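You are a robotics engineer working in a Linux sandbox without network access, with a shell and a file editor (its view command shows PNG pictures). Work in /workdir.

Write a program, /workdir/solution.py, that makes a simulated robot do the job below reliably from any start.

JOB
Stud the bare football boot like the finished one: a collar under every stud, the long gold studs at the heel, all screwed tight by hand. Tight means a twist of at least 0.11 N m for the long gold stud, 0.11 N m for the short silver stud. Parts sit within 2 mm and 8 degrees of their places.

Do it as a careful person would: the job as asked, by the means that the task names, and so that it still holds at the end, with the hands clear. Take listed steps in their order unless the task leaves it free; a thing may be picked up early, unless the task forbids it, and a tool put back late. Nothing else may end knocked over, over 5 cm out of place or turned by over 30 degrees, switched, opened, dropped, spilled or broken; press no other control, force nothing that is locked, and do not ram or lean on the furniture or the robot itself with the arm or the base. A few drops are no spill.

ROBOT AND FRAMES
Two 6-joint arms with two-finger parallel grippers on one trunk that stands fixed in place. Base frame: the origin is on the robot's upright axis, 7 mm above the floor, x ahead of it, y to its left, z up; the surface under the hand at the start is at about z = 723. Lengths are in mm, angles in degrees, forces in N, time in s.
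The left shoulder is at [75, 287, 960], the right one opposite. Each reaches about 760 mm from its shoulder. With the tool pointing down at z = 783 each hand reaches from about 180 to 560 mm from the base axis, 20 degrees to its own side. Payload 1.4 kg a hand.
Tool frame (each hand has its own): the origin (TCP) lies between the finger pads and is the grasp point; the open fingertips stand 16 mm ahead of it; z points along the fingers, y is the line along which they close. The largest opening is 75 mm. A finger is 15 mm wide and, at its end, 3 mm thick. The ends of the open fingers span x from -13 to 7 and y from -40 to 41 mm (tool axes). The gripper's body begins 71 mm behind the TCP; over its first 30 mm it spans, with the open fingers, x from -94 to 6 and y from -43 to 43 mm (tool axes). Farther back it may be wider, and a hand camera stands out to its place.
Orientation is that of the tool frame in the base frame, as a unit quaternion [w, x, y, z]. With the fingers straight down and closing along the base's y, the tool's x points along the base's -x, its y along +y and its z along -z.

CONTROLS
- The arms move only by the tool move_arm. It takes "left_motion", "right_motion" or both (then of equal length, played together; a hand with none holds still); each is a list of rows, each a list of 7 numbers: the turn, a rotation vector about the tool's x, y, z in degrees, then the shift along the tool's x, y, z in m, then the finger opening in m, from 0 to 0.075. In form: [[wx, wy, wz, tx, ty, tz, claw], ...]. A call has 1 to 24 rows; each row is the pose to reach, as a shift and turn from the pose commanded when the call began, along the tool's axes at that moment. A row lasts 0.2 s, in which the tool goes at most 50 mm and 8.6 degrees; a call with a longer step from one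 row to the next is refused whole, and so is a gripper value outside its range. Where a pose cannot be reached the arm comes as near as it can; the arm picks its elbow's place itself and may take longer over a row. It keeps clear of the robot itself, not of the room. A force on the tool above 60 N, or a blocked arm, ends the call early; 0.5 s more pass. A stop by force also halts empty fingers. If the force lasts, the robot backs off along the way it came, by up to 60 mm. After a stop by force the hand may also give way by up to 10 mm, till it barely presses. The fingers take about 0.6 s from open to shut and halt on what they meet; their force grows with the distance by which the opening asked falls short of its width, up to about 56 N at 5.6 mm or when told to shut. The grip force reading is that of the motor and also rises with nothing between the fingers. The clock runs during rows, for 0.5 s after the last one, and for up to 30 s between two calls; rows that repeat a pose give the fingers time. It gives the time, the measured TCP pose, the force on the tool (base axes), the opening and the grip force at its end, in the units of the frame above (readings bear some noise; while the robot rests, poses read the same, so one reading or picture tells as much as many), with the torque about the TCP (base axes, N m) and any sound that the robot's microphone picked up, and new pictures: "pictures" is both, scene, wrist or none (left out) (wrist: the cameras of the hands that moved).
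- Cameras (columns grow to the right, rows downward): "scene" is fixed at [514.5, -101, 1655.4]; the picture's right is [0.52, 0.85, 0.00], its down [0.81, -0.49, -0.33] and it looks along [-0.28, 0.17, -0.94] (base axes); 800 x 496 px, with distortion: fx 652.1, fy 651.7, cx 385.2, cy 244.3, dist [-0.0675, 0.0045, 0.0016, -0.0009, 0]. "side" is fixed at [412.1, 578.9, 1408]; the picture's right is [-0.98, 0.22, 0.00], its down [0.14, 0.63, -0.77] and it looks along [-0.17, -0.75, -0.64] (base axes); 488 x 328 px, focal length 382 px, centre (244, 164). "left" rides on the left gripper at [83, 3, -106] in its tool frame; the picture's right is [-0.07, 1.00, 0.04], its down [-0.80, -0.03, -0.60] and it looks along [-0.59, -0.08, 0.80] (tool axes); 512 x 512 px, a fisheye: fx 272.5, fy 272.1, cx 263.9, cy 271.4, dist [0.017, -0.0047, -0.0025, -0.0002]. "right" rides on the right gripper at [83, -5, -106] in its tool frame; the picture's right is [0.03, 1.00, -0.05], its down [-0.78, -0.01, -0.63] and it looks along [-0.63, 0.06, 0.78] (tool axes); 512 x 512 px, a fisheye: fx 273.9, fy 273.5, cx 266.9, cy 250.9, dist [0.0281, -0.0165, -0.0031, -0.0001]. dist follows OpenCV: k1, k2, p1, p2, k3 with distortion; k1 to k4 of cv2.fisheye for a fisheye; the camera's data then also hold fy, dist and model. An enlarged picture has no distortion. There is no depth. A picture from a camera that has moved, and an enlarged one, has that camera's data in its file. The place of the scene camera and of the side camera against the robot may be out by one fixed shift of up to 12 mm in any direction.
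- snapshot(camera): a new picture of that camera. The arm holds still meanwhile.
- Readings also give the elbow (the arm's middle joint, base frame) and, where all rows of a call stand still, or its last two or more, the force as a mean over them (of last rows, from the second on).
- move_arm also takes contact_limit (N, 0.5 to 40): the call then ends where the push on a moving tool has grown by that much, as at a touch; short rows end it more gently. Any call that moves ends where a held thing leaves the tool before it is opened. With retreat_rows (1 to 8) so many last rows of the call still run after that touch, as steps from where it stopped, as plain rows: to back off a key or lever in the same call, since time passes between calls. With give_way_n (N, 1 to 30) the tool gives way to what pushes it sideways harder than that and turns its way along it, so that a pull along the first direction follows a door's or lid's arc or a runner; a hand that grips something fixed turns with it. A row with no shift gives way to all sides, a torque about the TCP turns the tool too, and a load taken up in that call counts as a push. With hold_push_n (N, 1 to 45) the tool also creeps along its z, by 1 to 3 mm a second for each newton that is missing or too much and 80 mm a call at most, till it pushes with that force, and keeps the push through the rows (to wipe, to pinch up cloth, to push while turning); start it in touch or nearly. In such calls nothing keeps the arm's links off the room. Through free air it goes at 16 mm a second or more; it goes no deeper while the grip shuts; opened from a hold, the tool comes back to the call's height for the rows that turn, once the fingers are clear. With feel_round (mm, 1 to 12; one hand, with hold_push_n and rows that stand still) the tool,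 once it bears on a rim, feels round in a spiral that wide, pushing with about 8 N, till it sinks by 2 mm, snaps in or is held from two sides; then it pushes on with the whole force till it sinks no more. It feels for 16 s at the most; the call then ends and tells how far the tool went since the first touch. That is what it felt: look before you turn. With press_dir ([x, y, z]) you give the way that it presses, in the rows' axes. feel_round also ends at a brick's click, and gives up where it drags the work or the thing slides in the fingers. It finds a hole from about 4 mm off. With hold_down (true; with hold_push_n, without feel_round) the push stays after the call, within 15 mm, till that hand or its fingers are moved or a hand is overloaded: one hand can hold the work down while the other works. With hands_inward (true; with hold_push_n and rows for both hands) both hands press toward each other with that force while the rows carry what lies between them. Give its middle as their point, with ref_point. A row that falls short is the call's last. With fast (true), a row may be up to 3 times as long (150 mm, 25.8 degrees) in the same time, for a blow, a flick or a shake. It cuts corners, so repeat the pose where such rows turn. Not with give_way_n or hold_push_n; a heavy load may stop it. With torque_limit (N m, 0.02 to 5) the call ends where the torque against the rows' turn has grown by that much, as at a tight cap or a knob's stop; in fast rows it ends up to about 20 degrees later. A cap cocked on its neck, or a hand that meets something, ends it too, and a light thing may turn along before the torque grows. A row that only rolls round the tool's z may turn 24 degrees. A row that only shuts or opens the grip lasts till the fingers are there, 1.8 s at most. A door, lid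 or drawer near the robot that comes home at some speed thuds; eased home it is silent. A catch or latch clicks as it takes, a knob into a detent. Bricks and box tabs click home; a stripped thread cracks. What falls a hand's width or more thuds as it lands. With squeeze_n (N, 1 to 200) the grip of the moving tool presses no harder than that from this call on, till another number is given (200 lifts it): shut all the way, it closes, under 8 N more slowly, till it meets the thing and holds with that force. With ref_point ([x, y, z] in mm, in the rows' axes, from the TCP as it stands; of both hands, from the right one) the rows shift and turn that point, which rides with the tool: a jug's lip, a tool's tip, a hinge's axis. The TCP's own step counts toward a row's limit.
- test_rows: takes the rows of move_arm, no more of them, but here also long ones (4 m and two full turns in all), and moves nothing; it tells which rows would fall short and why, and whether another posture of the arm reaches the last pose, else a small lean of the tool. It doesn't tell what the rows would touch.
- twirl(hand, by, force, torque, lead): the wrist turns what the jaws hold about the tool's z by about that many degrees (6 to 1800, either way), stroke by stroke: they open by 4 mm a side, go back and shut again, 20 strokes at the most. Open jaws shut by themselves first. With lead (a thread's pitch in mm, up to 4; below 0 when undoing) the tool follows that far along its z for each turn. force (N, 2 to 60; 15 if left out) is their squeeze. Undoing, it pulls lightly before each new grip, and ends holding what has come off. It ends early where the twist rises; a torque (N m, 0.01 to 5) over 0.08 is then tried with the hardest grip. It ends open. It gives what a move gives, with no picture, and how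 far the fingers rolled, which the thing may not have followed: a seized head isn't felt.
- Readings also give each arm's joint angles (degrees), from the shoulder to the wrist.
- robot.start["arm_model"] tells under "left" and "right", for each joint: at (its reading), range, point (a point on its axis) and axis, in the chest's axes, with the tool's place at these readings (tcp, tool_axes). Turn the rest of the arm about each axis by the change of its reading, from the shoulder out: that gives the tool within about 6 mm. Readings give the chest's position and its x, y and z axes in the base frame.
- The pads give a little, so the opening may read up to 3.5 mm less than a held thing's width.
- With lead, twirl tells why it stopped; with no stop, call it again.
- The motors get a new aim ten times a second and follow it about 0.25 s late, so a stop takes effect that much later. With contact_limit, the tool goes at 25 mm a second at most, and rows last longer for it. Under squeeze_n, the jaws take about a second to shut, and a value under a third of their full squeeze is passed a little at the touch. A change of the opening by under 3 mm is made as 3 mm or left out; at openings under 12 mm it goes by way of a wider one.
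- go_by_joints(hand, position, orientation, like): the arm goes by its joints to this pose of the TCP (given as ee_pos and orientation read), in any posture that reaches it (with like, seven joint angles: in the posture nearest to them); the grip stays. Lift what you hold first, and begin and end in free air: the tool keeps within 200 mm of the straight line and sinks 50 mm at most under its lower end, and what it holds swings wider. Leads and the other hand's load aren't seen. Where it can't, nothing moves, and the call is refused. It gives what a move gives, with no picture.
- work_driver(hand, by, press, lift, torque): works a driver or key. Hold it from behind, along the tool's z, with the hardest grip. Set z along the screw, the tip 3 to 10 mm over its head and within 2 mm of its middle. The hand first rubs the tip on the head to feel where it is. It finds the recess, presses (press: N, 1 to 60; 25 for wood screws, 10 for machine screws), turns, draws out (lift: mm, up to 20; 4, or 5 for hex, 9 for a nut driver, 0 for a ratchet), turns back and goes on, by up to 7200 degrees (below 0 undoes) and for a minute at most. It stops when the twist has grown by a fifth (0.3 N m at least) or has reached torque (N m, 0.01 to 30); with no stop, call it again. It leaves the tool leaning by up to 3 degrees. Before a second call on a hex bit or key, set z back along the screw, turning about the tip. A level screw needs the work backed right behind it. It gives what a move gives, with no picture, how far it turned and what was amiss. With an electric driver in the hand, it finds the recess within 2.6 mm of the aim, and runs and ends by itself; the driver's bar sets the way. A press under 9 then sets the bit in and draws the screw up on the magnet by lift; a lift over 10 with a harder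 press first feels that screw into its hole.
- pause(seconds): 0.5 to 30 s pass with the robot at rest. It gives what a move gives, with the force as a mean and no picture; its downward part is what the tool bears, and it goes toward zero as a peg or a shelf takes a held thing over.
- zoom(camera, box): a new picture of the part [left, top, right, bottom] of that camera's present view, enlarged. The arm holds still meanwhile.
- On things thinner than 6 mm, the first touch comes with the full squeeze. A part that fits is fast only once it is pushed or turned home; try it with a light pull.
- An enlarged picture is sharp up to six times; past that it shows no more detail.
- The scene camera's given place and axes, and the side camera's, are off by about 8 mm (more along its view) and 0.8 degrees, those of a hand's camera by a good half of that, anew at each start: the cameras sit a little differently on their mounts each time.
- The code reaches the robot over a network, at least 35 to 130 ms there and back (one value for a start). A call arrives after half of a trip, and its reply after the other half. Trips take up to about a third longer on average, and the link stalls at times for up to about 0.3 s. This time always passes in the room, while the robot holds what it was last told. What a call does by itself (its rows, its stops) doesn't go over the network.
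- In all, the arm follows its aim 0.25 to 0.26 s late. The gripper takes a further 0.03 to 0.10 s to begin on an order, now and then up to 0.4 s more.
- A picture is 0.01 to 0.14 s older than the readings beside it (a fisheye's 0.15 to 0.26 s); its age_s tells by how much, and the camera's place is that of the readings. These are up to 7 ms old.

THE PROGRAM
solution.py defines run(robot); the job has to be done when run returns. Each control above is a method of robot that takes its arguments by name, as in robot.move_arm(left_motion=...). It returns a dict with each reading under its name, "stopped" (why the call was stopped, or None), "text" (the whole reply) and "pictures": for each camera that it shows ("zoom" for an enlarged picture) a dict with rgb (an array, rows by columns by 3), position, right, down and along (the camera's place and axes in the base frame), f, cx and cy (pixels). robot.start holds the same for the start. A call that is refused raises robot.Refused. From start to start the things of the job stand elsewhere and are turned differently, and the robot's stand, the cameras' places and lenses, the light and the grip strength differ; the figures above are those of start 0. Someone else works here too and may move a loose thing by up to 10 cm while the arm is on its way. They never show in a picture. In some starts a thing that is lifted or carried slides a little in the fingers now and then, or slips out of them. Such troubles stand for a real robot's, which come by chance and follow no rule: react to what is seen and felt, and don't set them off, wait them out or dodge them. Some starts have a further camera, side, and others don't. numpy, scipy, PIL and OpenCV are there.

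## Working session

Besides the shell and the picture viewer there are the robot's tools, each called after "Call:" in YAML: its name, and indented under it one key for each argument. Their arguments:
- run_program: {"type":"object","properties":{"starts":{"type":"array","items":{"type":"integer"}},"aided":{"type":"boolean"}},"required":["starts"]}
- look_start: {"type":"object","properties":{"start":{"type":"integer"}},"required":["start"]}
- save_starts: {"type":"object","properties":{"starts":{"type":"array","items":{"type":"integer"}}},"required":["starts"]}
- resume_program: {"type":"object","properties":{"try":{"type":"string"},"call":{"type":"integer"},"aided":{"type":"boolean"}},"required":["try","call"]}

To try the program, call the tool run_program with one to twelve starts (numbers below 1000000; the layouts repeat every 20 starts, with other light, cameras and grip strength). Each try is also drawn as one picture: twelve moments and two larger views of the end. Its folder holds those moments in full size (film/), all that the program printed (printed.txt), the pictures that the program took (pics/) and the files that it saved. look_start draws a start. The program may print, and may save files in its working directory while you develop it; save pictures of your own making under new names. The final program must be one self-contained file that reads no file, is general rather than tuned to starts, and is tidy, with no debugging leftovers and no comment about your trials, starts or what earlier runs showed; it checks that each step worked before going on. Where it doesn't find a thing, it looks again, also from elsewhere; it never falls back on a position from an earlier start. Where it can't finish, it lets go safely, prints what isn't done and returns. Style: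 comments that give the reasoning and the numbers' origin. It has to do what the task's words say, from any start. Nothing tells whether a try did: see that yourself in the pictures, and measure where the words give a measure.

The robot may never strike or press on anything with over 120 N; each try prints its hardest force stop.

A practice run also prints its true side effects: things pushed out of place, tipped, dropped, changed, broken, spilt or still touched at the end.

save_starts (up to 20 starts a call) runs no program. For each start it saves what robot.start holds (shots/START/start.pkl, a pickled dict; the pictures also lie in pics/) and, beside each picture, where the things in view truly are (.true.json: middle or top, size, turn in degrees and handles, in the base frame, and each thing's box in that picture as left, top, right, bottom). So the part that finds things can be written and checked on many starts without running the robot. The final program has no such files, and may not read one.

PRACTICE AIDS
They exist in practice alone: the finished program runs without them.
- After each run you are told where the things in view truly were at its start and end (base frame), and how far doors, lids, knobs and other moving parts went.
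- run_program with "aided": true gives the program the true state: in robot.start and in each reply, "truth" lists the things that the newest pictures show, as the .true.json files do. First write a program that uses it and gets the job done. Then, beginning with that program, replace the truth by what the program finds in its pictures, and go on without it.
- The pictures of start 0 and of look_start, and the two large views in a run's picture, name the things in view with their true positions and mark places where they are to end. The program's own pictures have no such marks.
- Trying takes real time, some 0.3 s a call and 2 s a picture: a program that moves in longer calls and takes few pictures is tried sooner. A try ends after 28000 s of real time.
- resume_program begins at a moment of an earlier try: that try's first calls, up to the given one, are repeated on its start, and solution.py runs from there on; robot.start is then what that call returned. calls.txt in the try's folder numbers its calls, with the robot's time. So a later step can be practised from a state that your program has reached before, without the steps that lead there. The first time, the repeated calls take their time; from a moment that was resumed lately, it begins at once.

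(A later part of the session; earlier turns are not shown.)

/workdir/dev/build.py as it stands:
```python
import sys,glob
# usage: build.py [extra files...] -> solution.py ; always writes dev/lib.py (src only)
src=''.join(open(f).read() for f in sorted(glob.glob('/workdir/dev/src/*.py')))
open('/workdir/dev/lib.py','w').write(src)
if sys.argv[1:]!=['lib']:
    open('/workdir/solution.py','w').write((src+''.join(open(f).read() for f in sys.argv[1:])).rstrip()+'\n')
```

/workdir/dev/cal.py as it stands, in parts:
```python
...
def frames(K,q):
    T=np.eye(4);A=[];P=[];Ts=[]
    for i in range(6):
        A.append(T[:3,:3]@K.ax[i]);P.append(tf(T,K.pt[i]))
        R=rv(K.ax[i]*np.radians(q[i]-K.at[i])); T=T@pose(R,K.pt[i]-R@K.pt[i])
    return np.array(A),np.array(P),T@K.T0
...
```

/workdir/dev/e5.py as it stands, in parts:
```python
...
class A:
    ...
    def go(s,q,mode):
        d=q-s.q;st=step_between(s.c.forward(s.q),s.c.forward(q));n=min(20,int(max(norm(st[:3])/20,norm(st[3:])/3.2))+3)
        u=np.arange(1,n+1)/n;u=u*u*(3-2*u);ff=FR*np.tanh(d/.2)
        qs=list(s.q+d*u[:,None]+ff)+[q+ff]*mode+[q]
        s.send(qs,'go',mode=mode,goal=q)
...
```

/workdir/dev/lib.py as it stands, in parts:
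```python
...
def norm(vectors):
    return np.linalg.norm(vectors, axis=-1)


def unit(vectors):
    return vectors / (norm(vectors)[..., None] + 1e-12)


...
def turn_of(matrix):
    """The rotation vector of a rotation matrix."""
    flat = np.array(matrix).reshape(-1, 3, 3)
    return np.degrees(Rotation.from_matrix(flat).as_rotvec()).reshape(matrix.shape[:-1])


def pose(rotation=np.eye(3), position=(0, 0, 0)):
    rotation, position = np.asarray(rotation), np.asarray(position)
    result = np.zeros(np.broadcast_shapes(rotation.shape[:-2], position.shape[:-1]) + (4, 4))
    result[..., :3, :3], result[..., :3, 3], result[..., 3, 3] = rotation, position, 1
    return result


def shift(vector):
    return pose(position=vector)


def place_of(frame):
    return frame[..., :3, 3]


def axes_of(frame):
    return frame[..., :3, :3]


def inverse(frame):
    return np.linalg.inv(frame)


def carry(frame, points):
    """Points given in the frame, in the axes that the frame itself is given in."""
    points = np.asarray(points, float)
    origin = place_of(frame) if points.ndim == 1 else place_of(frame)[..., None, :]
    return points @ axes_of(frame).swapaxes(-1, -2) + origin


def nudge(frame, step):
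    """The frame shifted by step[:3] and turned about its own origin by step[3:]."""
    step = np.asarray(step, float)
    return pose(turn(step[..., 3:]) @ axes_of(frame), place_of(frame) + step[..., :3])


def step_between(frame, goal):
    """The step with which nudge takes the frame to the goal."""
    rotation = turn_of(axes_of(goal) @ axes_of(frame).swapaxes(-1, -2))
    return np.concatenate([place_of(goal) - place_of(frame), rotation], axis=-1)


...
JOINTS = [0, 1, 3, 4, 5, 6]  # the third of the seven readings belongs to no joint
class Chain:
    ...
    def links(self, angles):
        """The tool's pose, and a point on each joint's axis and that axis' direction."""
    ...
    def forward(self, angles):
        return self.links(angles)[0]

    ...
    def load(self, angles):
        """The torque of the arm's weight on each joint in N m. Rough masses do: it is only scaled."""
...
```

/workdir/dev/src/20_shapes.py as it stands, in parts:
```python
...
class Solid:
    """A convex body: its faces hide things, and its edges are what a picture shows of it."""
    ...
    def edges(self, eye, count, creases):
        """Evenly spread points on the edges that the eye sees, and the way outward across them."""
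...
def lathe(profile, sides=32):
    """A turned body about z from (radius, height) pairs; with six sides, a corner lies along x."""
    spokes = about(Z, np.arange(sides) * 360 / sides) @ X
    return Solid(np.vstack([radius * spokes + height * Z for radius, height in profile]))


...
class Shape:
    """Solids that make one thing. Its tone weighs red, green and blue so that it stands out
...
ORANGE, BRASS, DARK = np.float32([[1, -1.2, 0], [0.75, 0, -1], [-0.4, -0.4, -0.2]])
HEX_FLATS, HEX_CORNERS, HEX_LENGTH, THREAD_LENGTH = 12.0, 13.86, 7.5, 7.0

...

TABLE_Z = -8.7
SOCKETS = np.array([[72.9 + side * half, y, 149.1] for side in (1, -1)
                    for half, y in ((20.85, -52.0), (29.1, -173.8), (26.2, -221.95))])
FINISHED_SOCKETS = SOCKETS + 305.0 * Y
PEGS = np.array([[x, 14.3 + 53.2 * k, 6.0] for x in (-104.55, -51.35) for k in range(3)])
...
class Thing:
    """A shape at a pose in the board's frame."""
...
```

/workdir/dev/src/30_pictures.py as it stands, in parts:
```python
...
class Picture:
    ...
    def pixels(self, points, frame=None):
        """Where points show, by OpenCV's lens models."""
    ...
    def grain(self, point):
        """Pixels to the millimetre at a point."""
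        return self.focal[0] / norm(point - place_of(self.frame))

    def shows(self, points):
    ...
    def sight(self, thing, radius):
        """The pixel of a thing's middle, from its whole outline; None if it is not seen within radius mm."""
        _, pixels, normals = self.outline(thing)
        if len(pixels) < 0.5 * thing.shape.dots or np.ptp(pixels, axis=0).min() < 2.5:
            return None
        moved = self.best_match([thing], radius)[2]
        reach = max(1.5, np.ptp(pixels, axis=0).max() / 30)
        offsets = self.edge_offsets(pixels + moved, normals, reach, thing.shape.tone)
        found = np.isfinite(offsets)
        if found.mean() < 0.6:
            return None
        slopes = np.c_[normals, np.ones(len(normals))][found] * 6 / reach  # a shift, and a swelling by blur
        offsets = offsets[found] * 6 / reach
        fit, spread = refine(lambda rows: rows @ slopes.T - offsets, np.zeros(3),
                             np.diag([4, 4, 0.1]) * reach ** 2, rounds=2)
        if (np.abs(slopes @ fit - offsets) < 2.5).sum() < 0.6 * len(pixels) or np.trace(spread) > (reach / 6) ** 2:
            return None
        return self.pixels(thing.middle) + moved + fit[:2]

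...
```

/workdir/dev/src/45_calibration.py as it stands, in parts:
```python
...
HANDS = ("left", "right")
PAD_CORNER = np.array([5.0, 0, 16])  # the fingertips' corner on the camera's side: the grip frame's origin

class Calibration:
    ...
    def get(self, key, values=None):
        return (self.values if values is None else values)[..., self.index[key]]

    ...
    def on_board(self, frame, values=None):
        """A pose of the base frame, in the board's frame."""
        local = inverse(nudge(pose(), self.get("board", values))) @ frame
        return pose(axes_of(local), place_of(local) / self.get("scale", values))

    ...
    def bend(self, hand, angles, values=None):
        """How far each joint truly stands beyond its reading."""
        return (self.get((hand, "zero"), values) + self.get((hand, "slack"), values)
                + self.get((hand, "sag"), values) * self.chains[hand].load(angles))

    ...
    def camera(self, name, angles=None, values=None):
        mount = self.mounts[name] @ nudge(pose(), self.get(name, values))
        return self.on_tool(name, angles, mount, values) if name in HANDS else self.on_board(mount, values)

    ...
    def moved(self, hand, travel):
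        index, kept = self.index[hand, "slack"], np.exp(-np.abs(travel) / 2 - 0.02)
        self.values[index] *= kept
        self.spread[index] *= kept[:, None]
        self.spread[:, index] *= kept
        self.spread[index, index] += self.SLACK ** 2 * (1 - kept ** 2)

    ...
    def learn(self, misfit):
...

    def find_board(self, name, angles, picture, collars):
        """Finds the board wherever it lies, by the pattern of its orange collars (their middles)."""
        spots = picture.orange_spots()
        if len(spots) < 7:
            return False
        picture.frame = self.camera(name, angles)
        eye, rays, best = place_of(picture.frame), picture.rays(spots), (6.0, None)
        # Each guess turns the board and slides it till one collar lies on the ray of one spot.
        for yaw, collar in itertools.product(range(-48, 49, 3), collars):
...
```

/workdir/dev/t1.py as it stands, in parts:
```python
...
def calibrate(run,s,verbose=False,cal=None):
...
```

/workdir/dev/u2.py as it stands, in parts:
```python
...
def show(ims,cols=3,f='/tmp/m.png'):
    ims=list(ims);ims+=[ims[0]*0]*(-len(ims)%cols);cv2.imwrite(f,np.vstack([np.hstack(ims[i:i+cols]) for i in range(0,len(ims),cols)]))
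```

View /tmp/m.png

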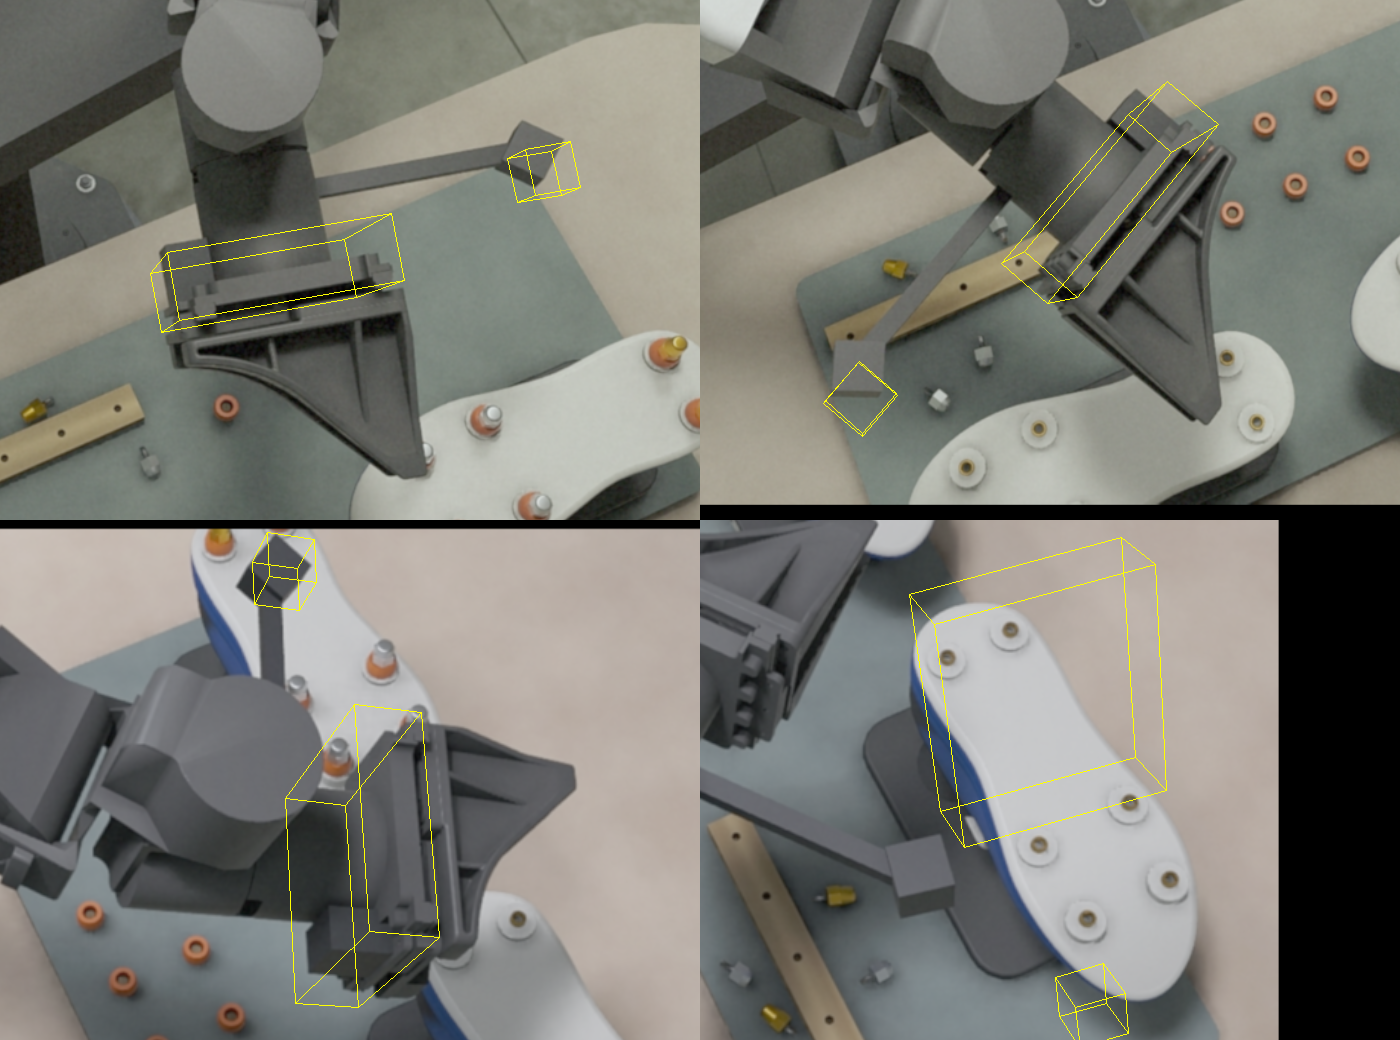

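```bash
cd /workdir; grep -h '!' runs/00[2-6]*/printed.txt | grep -v "joints allow" | cut -c1-600 | sort | uniq -c | sort -rn | head -8; head -c 600 runs/007_start0/calls.txt
```

```text
     22    ! None ['hardest press of base, trunk or arm so far: 45 N']
     15    ! None ['the right forearm leant on something, up to 8 N', 'hardest press of base, trunk or arm so far: 45 N']
     11    ! None ['the right forearm leant on something, up to 7 N', 'hardest press of base, trunk or arm so far: 45 N']
      1    ! stopped in row 9 (right hand): the arm was blocked (forearm on something outside); the commanded pose is now the measured one ['the right forearm leant on something, up to 47 N', 'hardest press of base, trunk or arm so far: 45 N', 'stopped in row 9 (right hand): the arm was blocked (forearm on something outside); the commanded pose is now the measured one']
      1    ! None ['the right forearm leant on something, up to 10 N', 'hardest press of base, trunk or arm so far: 45 N']
      1    ! None ['right hand out of reach, approached as far as the arm can: row 12 (row 12: the arm would meet the other arm; short by 5.0 mm and 1.0 degrees)', 'hardest press of base, trunk or arm so far: 45 N']
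      1    ! None ["left hand out of reach, approached as far as the arm can: row 13 (row 13: the arm can't take that pose from this posture; short by 24.0 mm and 3.0 degrees)", 'the right forearm leant on something, up to 8 N', 'hardest press of base, trunk or arm so far: 45 N']
1 0.9 s go_by_joints
2 2.2 s go_by_joints
3 3.1 s go_by_joints
4 4.3 s go_by_joints
5 9.1 s move_arm
6 10.0 s move_arm
7 11.0 s move_arm
8 12.0 s move_arm
9 12.9 s move_arm
10 13.9 s move_arm
11 14.8 s move_arm
12 15.7 s move_arm
13 16.7 s move_arm
14 20.0 s move_arm
15 20.9 s move_arm
16 21.9 s move_arm
17 22.8 s move_arm
18 23.8 s move_arm
19 24.7 s move_arm
20 25.6 s move_arm
21 26.6 s move_arm
22 27.5 s move_arm
23 31.3 s move_arm
24 32.2 s move_arm
25 33.1 s move_arm
26 34.1 s move_arm
27 35.1 s move_arm
28 36.0 s move_arm
29 37.0 s move_arm
30 37.9 s move_arm
31 39.0 s move_arm
32 42.1 s
```

```bash
cd /workdir; python3 - <<'E'
f='dev/src/20_shapes.py';s=open(f).read()
a=s.index('HEX_FLATS, HEX');b=s.index('TABLE_Z =')
s=s[:a]+'''HEX_FLATS, HEX_CORNERS, HEX_LENGTH, THREAD_LENGTH = 12.2, 14.08, 7.7, 8.5


def stud_shape(name, height):
    """A stud stands along z; its origin lies in the face of the hexagon that meets the collar."""
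    return Shape(name, [lathe([(HEX_CORNERS / 2, 0), (HEX_CORNERS / 2, HEX_LENGTH)], 6),
                        lathe([(5.9, HEX_LENGTH), (4.9, height - 1.2), (4.5, height - 0.35), (3.7, height)]),
                        lathe([(2.45, -THREAD_LENGTH), (2.45, 0)])])


def finger_shapes(side):
    """A whole finger, and the outline of its tip with the rubber pad, about the pad's corner."""
    def solid(rows):
        return Solid(np.array([(x, side * y, z) for xs, ys, z in rows for x in xs for y in ys], float))

    whole = solid([((0, -13.5), (0, 3.2), 0.5), ((11, -59), (0, 12), -55)])
    pad = solid([((0, -13.5), (0.1, 2), 0), ((1.5, -30.5), (0, 2), -20)])
    back = solid([((0, -13.5), (1.5, 2.5), 0.9), ((0, -13.5), (1.05, 3.0), 0), ((2.5, -13.5), (1.05, 5.4), -20)])
    return Shape("finger", [whole]), Shape("fingertip", [pad, back], DARK, 200)


GOLD, SILVER = stud_shape("long gold stud", 17.1), stud_shape("short silver stud", 12.1)
COLLAR = Shape("collar", [lathe([(9.2, 0), (9.2, 4.0), (8.0, 8.85)])], ORANGE)
BUSH = Shape("bush", [lathe([(4.7, 0), (4.7, 3.5), (4.0, 4.1)])], BRASS)
RACK_HOLE = Shape("hole", [lathe([(2.8, -0.01), (2.8, 0)])], DARK, 16)
FINGERS = {side: finger_shapes(side) for side in (1, -1)}

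'''+s[b:]
open(f,'w').write(s)
f='dev/src/45_calibration.py';s=open(f).read()
s=s.replace("np.array([5.0, 0, 16])","np.array([5.5, 0, 15])")
s=s.replace('''    def find_board(''','''    def learn_fingers(self, hand, picture, points, pixels):
        """Takes in that these points of the grip frame show at these pixels of the hand's own camera."""
        def misfit(rows):
            eyes = shift(-PAD_CORNER) @ self.mounts[hand] @ nudge(pose(), self.get(hand, rows))
            return (picture.pixels(points, eyes) - pixels).reshape(len(rows), -1) / 0.4

        self.learn(misfit)

    def find_board(''')
open(f,'w').write(s)
f='dev/src/30_pictures.py';s=open(f).read()
s=s.replace("if len(pixels) < 0.5 * thing.shape.dots or","if len(pixels) < 15 or")
open(f,'w').write(s)
E
cat > dev/src/50_arm.py <<'E'
# ---------------------------------------------------------------------------------------------
# Moving a soft arm exactly
# ---------------------------------------------------------------------------------------------


class Setback(Exception):
    """A step did not work out; the job looks again and tries anew."""


class Arm:
    """Drives one arm joint by joint, through the poses that move_arm takes.

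    A joint sticks till its aim is some way ahead, so every aim leads by that joint's friction.
    When it breaks free it jumps by about half a degree, which is millimetres at the fingers;
    smaller steps are made by kicks that last one row. Both figures are tuned as the arm works.
    """

    PLAY = np.array([0.14, 0.04, 0.01, 0.06, 0.15, 0.15])  # how far a link trails its motor
    STIFFNESS = np.radians([80, 80, 80, 10, 10, 10])  # N m a degree
    KICK_GAIN = np.array([0.45, 0.55, 0.55, 0.4, 0.35, 0.5])  # degrees moved for a degree more of kick
    MARGIN = 4  # degrees kept from the ends of a joint's range, for the lead and the kicks

    def __init__(self, robot, hand, calibration):
        self.robot, self.hand, self.calibration = robot, hand, calibration
        self.chain = calibration.chains[hand]
        # One row for each way that a joint can go.
        self.friction = np.array([[0.48, 1.25, 1.05, 1.1, 0.85, 0.7]] * 2)
        self.kick = np.array([[0.9, 1.9, 1.7, 1.45, 1.1, 1.0], [0.9, 1.5, 1.3, 1.35, 1.1, 1.0]])
        self.sides = np.ones(6)  # the way that each joint went last
        self.angles = self.chain.zero.copy()
        self.read(robot.start)
        self.aim, self.opening = self.measured, self.width

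    def read(self, reply):
        """Joint angles come rounded to 0.1 degrees; the tool's pose sharpens them."""
        w, *vector = reply[self.hand + "_orientation"]
        self.measured = pose(Rotation.from_quat([*vector, w]).as_matrix(), reply[self.hand + "_ee_pos"])
        motors = np.array(reply[self.hand + "_joint angles"])[JOINTS]
        tool, slopes = self.chain.slopes(motors)
        weighted = slopes.T / np.square([0.12, 0.12, 0.12, 0.07, 0.07, 0.07])
        motors += np.linalg.solve(weighted @ slopes + np.eye(6) / 0.03 ** 2,
                                  weighted @ step_between(tool, self.measured))
        angles = motors - self.PLAY * self.sides
        self.calibration.moved(self.hand, angles - self.angles)
        self.angles, self.width, self.reply = angles, reply[self.hand + "_grip_width"], reply

    @property
    def grip(self):
        return self.calibration.grip(self.hand, self.angles)

    @property
    def gap(self):
        """The opening in the board's millimetres."""
        return self.width / self.calibration.scale

    def fingers(self, detail=0):
        return [Thing(shapes[detail], self.grip @ shift(side * self.gap / 2 * Y)) for side, shapes in FINGERS.items()]

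    def solve(self, grips, spare=0):
        """Joint angles for grip frames, with so many degrees to spare; NaN where there are none."""
        angles = self.calibration.solve(self.hand, grips)
        # Near a straight elbow or a folded wrist, small steps of the tool take large ones of the joints.
        low = self.chain.low + self.MARGIN + [0, 0, 24, 0, 12, 0] + spare
        high = self.chain.high - self.MARGIN - [0, 0, 20, 0, 12, 0] - spare
        return np.where(((angles > low) & (angles < high)).all(-1, keepdims=True), angles, np.nan)

    def slopes(self, point=(0, 0, 0), angles=None):
        """The step, in the board's axes, of a point of the grip frame for a degree of each joint."""
        angles = self.angles if angles is None else angles
        slopes = self.chain.slopes(angles + self.calibration.bend(self.hand, angles), PAD_CORNER + point)[1]
        back = axes_of(self.calibration.on_board(pose()))
        return np.concatenate([back @ slopes[..., :3, :] / self.calibration.scale, back @ slopes[..., 3:, :]], -2)

    def by_side(self, table, sides):
        return np.where(sides > 0, table[1], table[0])

    def resting(self, angles):
        """An aim that moves nothing but keeps each motor against its link, so that it reads true."""
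        middle, half = (self.friction[1] - self.friction[0]) / 2, self.friction.mean(0)
        return angles + middle + self.sides * (self.PLAY + 0.25 * half)

    def leaning(self, wrench, angles=None):
        """How far the aims must lie beyond the joints for the grip to exert a force and a torque."""
        torques = (np.asarray(wrench) * np.repeat([np.degrees(1e-3), 1], 3)) @ self.slopes(angles=angles)
        return torques / self.STIFFNESS

    def take_pose(self, tool):
        """Goes to a pose of the base frame. Rows count from the last aim, and this makes it known."""
        x, y, z, w = Rotation.from_matrix(axes_of(tool)).as_quat().tolist()
        reply = self.robot.go_by_joints(hand=self.hand, position=place_of(tool).tolist(), orientation=[w, x, y, z])
        self.read(reply)
        self.aim = self.measured if reply["stopped"] else tool

    def send(self, aims, **options):
        """Plays joint aims, one a row. A step beyond a row's 50 mm or 8.6 degrees is divided."""
        tools = [self.aim]
        for tool in self.chain.forward(np.array(aims)):
            step = step_between(tools[-1], tool)
            parts = int(max(norm(step[:3]) / 48, norm(step[3:]) / 8.3)) + 1
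            tools.extend(nudge(tools[-1], np.outer(np.arange(1, parts + 1) / parts, step)))
        for first in range(1, len(tools), 24):
            steps = inverse(self.aim) @ np.array(tools[first:first + 24])
            rows = np.c_[turn_of(axes_of(steps)), place_of(steps) / 1000, np.full(len(steps), self.opening / 1000)]
            reply = self.robot.move_arm(**{self.hand + "_motion": rows.tolist()}, **options)
            self.read(reply)
            if reply["stopped"]:
                self.aim = self.measured
                raise Setback(f"the {self.hand} arm was {reply['stopped']}")
            if "out of reach" in reply["text"]:
                self.aim = self.measured
                self.take_pose(self.measured)
                raise Setback(f"the {self.hand} arm fell short of its aim")
            self.aim = self.aim @ steps[-1]

    def set_fingers(self, gap, squeeze=200):
        self.opening = float(np.clip(gap * self.calibration.scale, 0, 75))
        for _ in range(3):
            before = self.width
            self.send([self.resting(self.angles)] * 4, squeeze_n=squeeze)
            if abs(self.width - self.opening) < 1 or abs(self.width - before) < 0.3:
                break

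    def follow(self, path, pace=1.0, wrench=None):
        """Goes through a list of joint angles, easing in and out; at pace 1, with 150 mm a second."""
        corners = np.vstack([self.angles, path])
        fine = np.vstack([corners[:1], *(np.linspace(a, b, 9)[1:] for a, b in zip(corners, corners[1:]))])
        tools = self.chain.forward(fine)
        steps = step_between(tools[:-1], tools[1:])
        rows = np.max([norm(steps[:, :3]) / 30, norm(steps[:, 3:]) / 6, np.abs(np.diff(fine, axis=0)).max(1) / 8], 0)
        clock = np.r_[0, np.cumsum(rows / pace + 1e-9)]
        calls = np.linspace(0, clock[-1], int(clock[-1] / 17) + 2)  # with the easing, 17 rows fill a call
        for begin, end in zip(calls, calls[1:]):
            speeds = np.convolve(np.ones(int(end - begin) + 1), np.ones(3))
            times = begin + (end - begin) * np.r_[0, np.cumsum(speeds)] / speeds.sum()
            angles = np.column_stack([np.interp(times, clock, joint) for joint in fine.T])
            aims = []
            for row in range(1, len(angles)):
                trend = angles[min(row + 1, len(angles) - 1)] - angles[max(row - 2, 0)]
                self.sides = np.where(np.abs(trend) > 0.04, np.sign(trend), self.sides)
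                lead = self.sides * (self.PLAY + self.by_side(self.friction, self.sides))
                aims.append(np.where(np.abs(trend) > 0.04, angles[row] + lead, self.resting(angles[row])))
            aims = np.array(aims + [aims[-1], self.resting(angles[-1])])
            if wrench is not None:
                aims += self.leaning(wrench, np.vstack([angles[1:], angles[-1], angles[-1]]))
            self.send(aims)
            if wrench is None:
                short = np.clip((angles[-1] - self.angles) * self.sides, -0.5, 0.5) * (np.abs(trend) > 0.3)
                self.friction[np.int32(self.sides > 0), range(6)] += 0.2 * short
                self.friction = np.clip(self.friction, 0.2, 2.2)

    def jog(self, step):
        """Moves the joints by a small step; those with none stay stuck where they are."""
        size = np.abs(step)
        if size.max() > 0.9:
            self.follow([self.angles + step], 0.3)
            return
        before, self.sides = self.angles, np.where(size > 0, np.sign(step), self.sides)
        rest = self.resting(before + step / 2)
        kick = before + self.sides * (self.PLAY + self.by_side(self.kick, self.sides) + size / self.KICK_GAIN)
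        self.send([np.where(size > 0, kick, rest), rest])
        short = np.clip(size - (self.angles - before) * self.sides, -0.3, 0.3)
        stuck = short > 0.75 * size
        self.kick[np.int32(self.sides > 0), range(6)] += (0.4 * short / self.KICK_GAIN + 0.06 * stuck) * (size > 0)
        self.kick = np.clip(self.kick, 0.4, 2.8)

    def best_step(self, error, slopes):
        """The joint step that best removes an error. Each joint that moves adds its own scatter
        (about 0.07 degrees and a quarter of its step), so as few move as will do."""
        best = (np.inf, None)
        noise = (slopes ** 2).sum(0)
        for moving in itertools.product((1, 0), repeat=6):
            used = slopes * moving
            step = np.linalg.solve(used.T @ used + np.diag(0.003 * noise + 1e-6), used.T @ error)
            scatter = np.square([0.12, 0.08, 0.07, 0.07, 0.08, 0.08]) + np.minimum(step ** 2 / 16, 0.04)
            cost = np.square(used @ step - error).sum() + (noise * scatter) @ moving
            if any(moving) and cost < best[0]:
                best = (cost, step)
        return best[1]

    def miss(self, goal, tolerance, axes, rider):
        """How many tolerances a frame that rides on the grip is from its goal, and the joints' effect on that."""
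        weight = np.kron(np.eye(2), axes.T) / np.array(tolerance)[:, None]
        return weight @ step_between(self.grip @ rider, goal), weight @ self.slopes(place_of(rider))

    def settle(self, goal, tolerance, axes=np.eye(3), rider=np.eye(4), tries=14):
        """Jogs till the rider is within the tolerances (along and about the axes) of its goal.
        Gives how many tolerances it is off."""
        for _ in range(tries):
            error, slopes = self.miss(goal, tolerance, axes, rider)
            if np.abs(error).max() <= 1:
                break
            self.jog(self.best_step(error, slopes))
        return np.abs(self.miss(goal, tolerance, axes, rider)[0]).max()

    def glide(self, goal, pace=0.3):
        """Takes the grip frame straight to a goal."""
        step = step_between(self.grip, goal)
        parts = int(max(norm(step[:3]) / 10, norm(step[3:]) / 5)) + 1
        path = self.solve(nudge(self.grip, np.outer(np.arange(1, parts + 1) / parts, step)), spare=-2)
        if np.isnan(path).any():
            raise Setback(f"the {self.hand} arm cannot reach that far")
        self.follow(path, pace)


E
cat > dev/src/60_space.py <<'E'
# ---------------------------------------------------------------------------------------------
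# Keeping clear of things
# ---------------------------------------------------------------------------------------------


def box(xs, ys, zs, rounding=0.0):
    """An upright obstacle as one row: middle, half sizes, the radius of its upright edges."""
    bounds = np.array([xs, ys, zs], float)
    return np.r_[bounds.mean(1), np.ptp(bounds, axis=1) / 2 - [rounding, rounding, 0], rounding]


def post(point, radius, low, high):
    return np.r_[point[:2], (low + high) / 2, 0, 0, (high - low) / 2, radius]


def distances(points, boxes):
    """From each point to each box; below zero inside."""
    beyond = np.abs(points[..., None, :] - boxes[:, :3]) - boxes[:, 3:6]
    across = (np.hypot(np.maximum(beyond[..., 0], 0), np.maximum(beyond[..., 1], 0))
              + np.minimum(np.maximum(beyond[..., 0], beyond[..., 1]), 0) - boxes[:, 6])
    return (np.hypot(np.maximum(across, 0), np.maximum(beyond[..., 2], 0))
            + np.minimum(np.maximum(across, beyond[..., 2]), 0))


BOARD = box((-140.5, 140.5), (-309.5, 309.5), (-40, 0), 8)
RACK = box((-95.5, -69.5), (-302, -37), (-40, 12))
TABLE = box((-260, 900), (-900, 900), (-300, TABLE_Z))
BOOT = np.array([box((33, 113), (-150, -16), (66, 146), 32), box((18, 128), (-275, -112), (84, 146), 42),
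                 box((19, 127), (-207, -28), (-40, 9), 20), box((48, 98), (-125, -55), (0, 90), 24),
                 *(post(socket, 11.5, 140, socket[2]) for socket in SOCKETS)])
FIXTURES = np.vstack([
    TABLE, BOARD, RACK, BOOT, BOOT + [0, 305, 0, 0, 0, 0, 0],
    *(post(socket, 9.2, 140, socket[2] + COLLAR.top + GOLD.top) for socket in FINISHED_SOCKETS),
    *(post(socket, 4.7, 140, socket[2] + BUSH.top) for socket in SOCKETS),
    *(post(peg, 7, 0, 11) for peg in PEGS),
    box((-2000, 2000), (-1200, -590), (-900, 2000)),  # the wall beside the table
    box((190, 900), (-900, 900), (300, 2000))])  # the cabinet over it
TRUNK = np.array([box((-300, 122), (-402, 402), (850, 920)), box((-300, 90), (-90, 90), (0, 2000))])  # base frame


def hand_balls(gap):
    """Balls that cover the hand, in the grip frame: rows of x, y, z and radius."""
    balls = []
    # A finger's sections: how far back, its two edges and its thickness there.
    for z, near, far, thick in ((0, 0, -13.5, 3), (-6, 0.8, -19, 4), (-14, 1.8, -26, 5), (-24, 3, -35, 6),
                                (-37, 5, -47, 8), (-52, 9, -62, 14), (-61, 9, -78, 16), (-68, 9, -97, 18)):
        for x in np.linspace(near, far, int((near - far) / (5 - z / 4)) + 2):
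            balls += [(x, side * (gap / 2 + y), z, 0) for side in (1, -1) for y in (0, thick)]
    balls += [(x, y, -100, 18) for x in (-87, -62, -37, -12) for y in (-36, -12, 12, 36)]  # the body
    balls += [(-50, 0, z, 34) for z in (-135, -165, -195)]  # its motor
    balls += [(x, 0, -133, 8) for x in range(0, 80, 12)] + [(87, 0, -133, 17)]  # the camera on its stalk
    balls = np.array(balls, float)
    balls[:, 3] += 0.025 * norm(balls[:, :3])  # the hand may lean by a degree and a half
    return balls


class Space:
    """The room that one arm has among the fixtures, the loose things and the other arm."""

    TRAVEL_ROOM = 16  # a moving arm strays up to 10 mm from its path

    def __init__(self, arm, other, things, gap, held=None):
        self.arm, self.calibration = arm, arm.calibration
        boxes = [FIXTURES]
        for thing in things:
            for solid in thing.shape.solids:
                corners = carry(thing.frame, solid.ends.reshape(-1, 3))
                low, high = corners.min(0), corners.max(0)
                boxes.append(post((low + high) / 2, norm((corners - (low + high) / 2)[:, :2]).max(), low[2], high[2]))
        self.boxes = np.vstack(boxes).astype(np.float32)
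        self.hand = hand_balls(gap * self.calibration.scale) / self.calibration.scale
        if held:
            self.hand = np.vstack([self.hand, *([*carry(held.frame, z * Z), 3] for z in (held.shape.bottom + 3, 3))])
        outer = hand_balls(other.width)[::4] / self.calibration.scale
        self.other = np.vstack([self.arm_balls(other, other.angles),
                                np.c_[carry(other.grip, outer[:, :3]), outer[:, 3] + 25]])

    def arm_balls(self, arm, angles):
        """Balls along the upper arm, the forearm and the wrist."""
        _, points, _ = arm.chain.links(angles + self.calibration.bend(arm.hand, angles))
        joints = carry(self.calibration.on_board(pose()), points / self.calibration.scale)
        shares = [(1, 0.6), (2, 0), (2, 0.25), (2, 0.5), (2, 0.75), (3, 0), (4, 0), (5, 0)]
        middles = np.stack([joints[..., k, :] * (1 - part) + joints[..., min(k + 1, 5), :] * part
                            for k, part in shares], -2)
        return np.concatenate([middles, np.full(middles.shape[:-1] + (1,), 52.0)], -1)

    @staticmethod
    def room_among(points, radii, boxes):
        room = np.full(len(points), 60.0)
        low, high = points.min(1) - radii.max(), points.max(1) + radii.max()
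        for row in boxes:
            half = row[3:6] + [row[6], row[6], 0]
            near = np.maximum(low - row[:3] - half, row[:3] - half - high).max(1) < room
            if near.any():
                room[near] = np.minimum(room[near], (distances(points[near], row[None])[..., 0] - radii).min(1))
        return room

    def hand_room(self, grips):
        """The gap between the hand and the nearest thing, for each of the grip frames."""
        return self.room_among(np.float32(carry(grips, self.hand[:, :3])), np.float32(self.hand[:, 3]), self.boxes)

    def room(self, angles):
        """The gap between the whole arm and the nearest thing, for each row of joint angles."""
        room, real = np.full(len(angles), -np.inf), np.isfinite(angles[:, 0])
        if real.any():
            grips, limbs = self.calibration.grip(self.arm.hand, angles[real]), self.arm_balls(self.arm, angles[real])
            coarse = self.hand[(self.hand[:, 3] > 8) | (self.hand[:, 2] == 0)]
            points = np.concatenate([limbs[..., :3], carry(grips, coarse[:, :3])], 1)
            radii = np.r_[limbs[0, :, 3], coarse[:, 3]]
            on_base = carry(self.calibration.on_base(pose()), points * self.calibration.scale)
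            to_other = norm(points[:, :, None] - self.other[:, :3]) - radii[:, None] - self.other[:, 3]
            to_own = norm(on_base[:, 5:] - self.arm.chain.points[1]) - radii[5:] - 70  # its own shoulder
            room[real] = np.min([self.hand_room(grips), self.room_among(limbs[..., :3], limbs[0, :, 3], FIXTURES),
                                 self.room_among(on_base[:, 1:], radii[1:] + 15, TRUNK),
                                 to_other.min((1, 2)) - 15, to_own.min(1)], 0)
        return room

    def passable(self, start, goal, needed):
        count = int(np.abs(goal - start) @ [9, 9, 7, 4, 4, 2] / 14) + 2  # mm a degree, so a test each 14 mm at most
        return self.room(np.linspace(start, goal, count)).min() >= needed

    def route(self, goal, random):
        """Joint angles to go through to the goal: straight if that is clear, else by way of two
        random trees that grow from both ends till they meet."""
        start = self.arm.angles
        needed = min(self.TRAVEL_ROOM, self.room(np.array([start, goal])).min() - 1)
        if self.passable(start, goal, needed):
            return [goal]
        trees = [[[start]], [[goal]]]
        for attempt in range(1500):
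            grown, facing = trees[attempt % 2], trees[1 - attempt % 2]
            guess = start + (goal - start) * random.random() + random.normal([0, -12, -5, 0, 0, 0], 10 + attempt / 20)
            guess = np.clip(guess, self.arm.chain.low + [6, 6, 30, 6, 20, 6], self.arm.chain.high - [6, 6, 25, 6, 20, 6])
            branch = min(grown, key=lambda path: norm(path[-1] - guess))
            guess = branch[-1] + (guess - branch[-1]) * min(1, 35 / norm(guess - branch[-1]))
            if not self.passable(branch[-1], guess, needed):
                continue
            grown.append(branch + [guess])
            partner = min(facing, key=lambda path: norm(path[-1] - guess))
            if self.passable(guess, partner[-1], needed):
                path = (grown[-1] + partner[::-1])[::-1 if attempt % 2 else 1]
                for k in range(len(path) - 2, 0, -1):
                    if self.passable(path[k - 1], path[k + 1], needed):
                        del path[k]
                return path[1:]
        raise Setback(f"no clear way was found for the {self.arm.hand} arm")

    def way_out(self, grips):
        """For each grip frame, the best short straight shift that gets the hand into the open, and
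        the room that it has there."""
        best, shifts = np.full(len(grips), -np.inf), np.zeros((len(grips), 3))
        tight = np.minimum(self.hand_room(grips), 3) - 0.5
        for back, out in ((0, 0), (1, 0), (0, 1), (0, 2.5)):
            open_ = np.nonzero(best < self.TRAVEL_ROOM)[0]
            way = 36 * unit(Z - back * grips[open_, :3, 2] - out * X)
            room = self.room(self.arm.solve(shift(way) @ grips[open_]))
            for share in (0.15, 0.5):
                room[self.hand_room(shift(share * way) @ grips[open_]) < tight[open_] + 4 * share] = -np.inf
            better = room > best[open_]
            best[open_[better]], shifts[open_[better]] = room[better], way[better]
            if (best >= self.TRAVEL_ROOM).all():
                break
        return shifts, best


E
python3 dev/build.py lib; cat > /tmp/t.py <<'E'
from t1 import *
o=pickle.load(open('/tmp/c0.pkl','rb'));ims=[]
def wire(im,p,row,k,c,col=(0,255,255)):
    a=np.linspace(0,2*np.pi,81)+.01;d=np.c_[np.cos(a),np.sin(a)];xy=row[:2]+np.sign(d)*row[3:5]+d*row[6];xy=np.vstack([np.linspace(a,b,6) for a,b in zip(xy,xy[1:])])
    for z in (max(0,row[2]-row[5]),row[2]+row[5]): cv2.polylines(im,[np.int32(((p.pixels(np.c_[xy,np.full(len(xy),z)])-c)*k+250)*16)],False,col,1,cv2.LINE_AA,4)
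cal,pics=o[0];P=[p for k,p in pics.items() if 'zoom' not in k and p.n>=9]
cal.lessons=None;P+=[p for k,p in calibrate('005',0,False,cal)[1].items() if 'zoom' not in k and p.n>=6]+[p for k,p in calibrate('002',0,False,cal)[1].items() if 'zoom' not in k and p.n>=6]+[p for k,p in o[16][1].items() if 'zoom' not in k and p.n>=9]
C=np.array([73,-145,80]);P=[p for p in P if p.shows(np.array([[73,-270,140],[73,-20,140],[20,-120,0]])).all()]
for w in ([-1,0,0],[-.5,1,.1],[-.5,-1,.1],[0,0,1],[-1,-.3,.6],[-1,.4,.5]):
    p=max(P,key=lambda p:unit(place_of(p.frame)-C)@w);P.remove(p);print(place_of(p.frame))
    c=p.pixels(C);k=500/(330*p.grain(C));im=cv2.warpAffine(p.rgb,np.c_[k*np.eye(2),250-k*c],(500,500));im=np.uint8(255*(im/255)**.55)[:,:,::-1].copy()
    for r,col in zip([*BOOT[:4],RACK,BOARD],[(0,255,255),(0,0,255),(0,255,0),(255,0,255),(255,255,0),(255,255,0)]): wire(im,p,r,k,c,col)
    ims.append(im)
show(ims,3)
E
dev/py /tmp/t.py
```

```text
[-180.25 -144.26  168.72]
[-103.38  191.43  252.06]
[-115.53 -408.72  295.39]
[-239.4  -321.36  955.5 ]
[-206.69 -184.67  304.93]
[-290.47    4.35  312.04]
```

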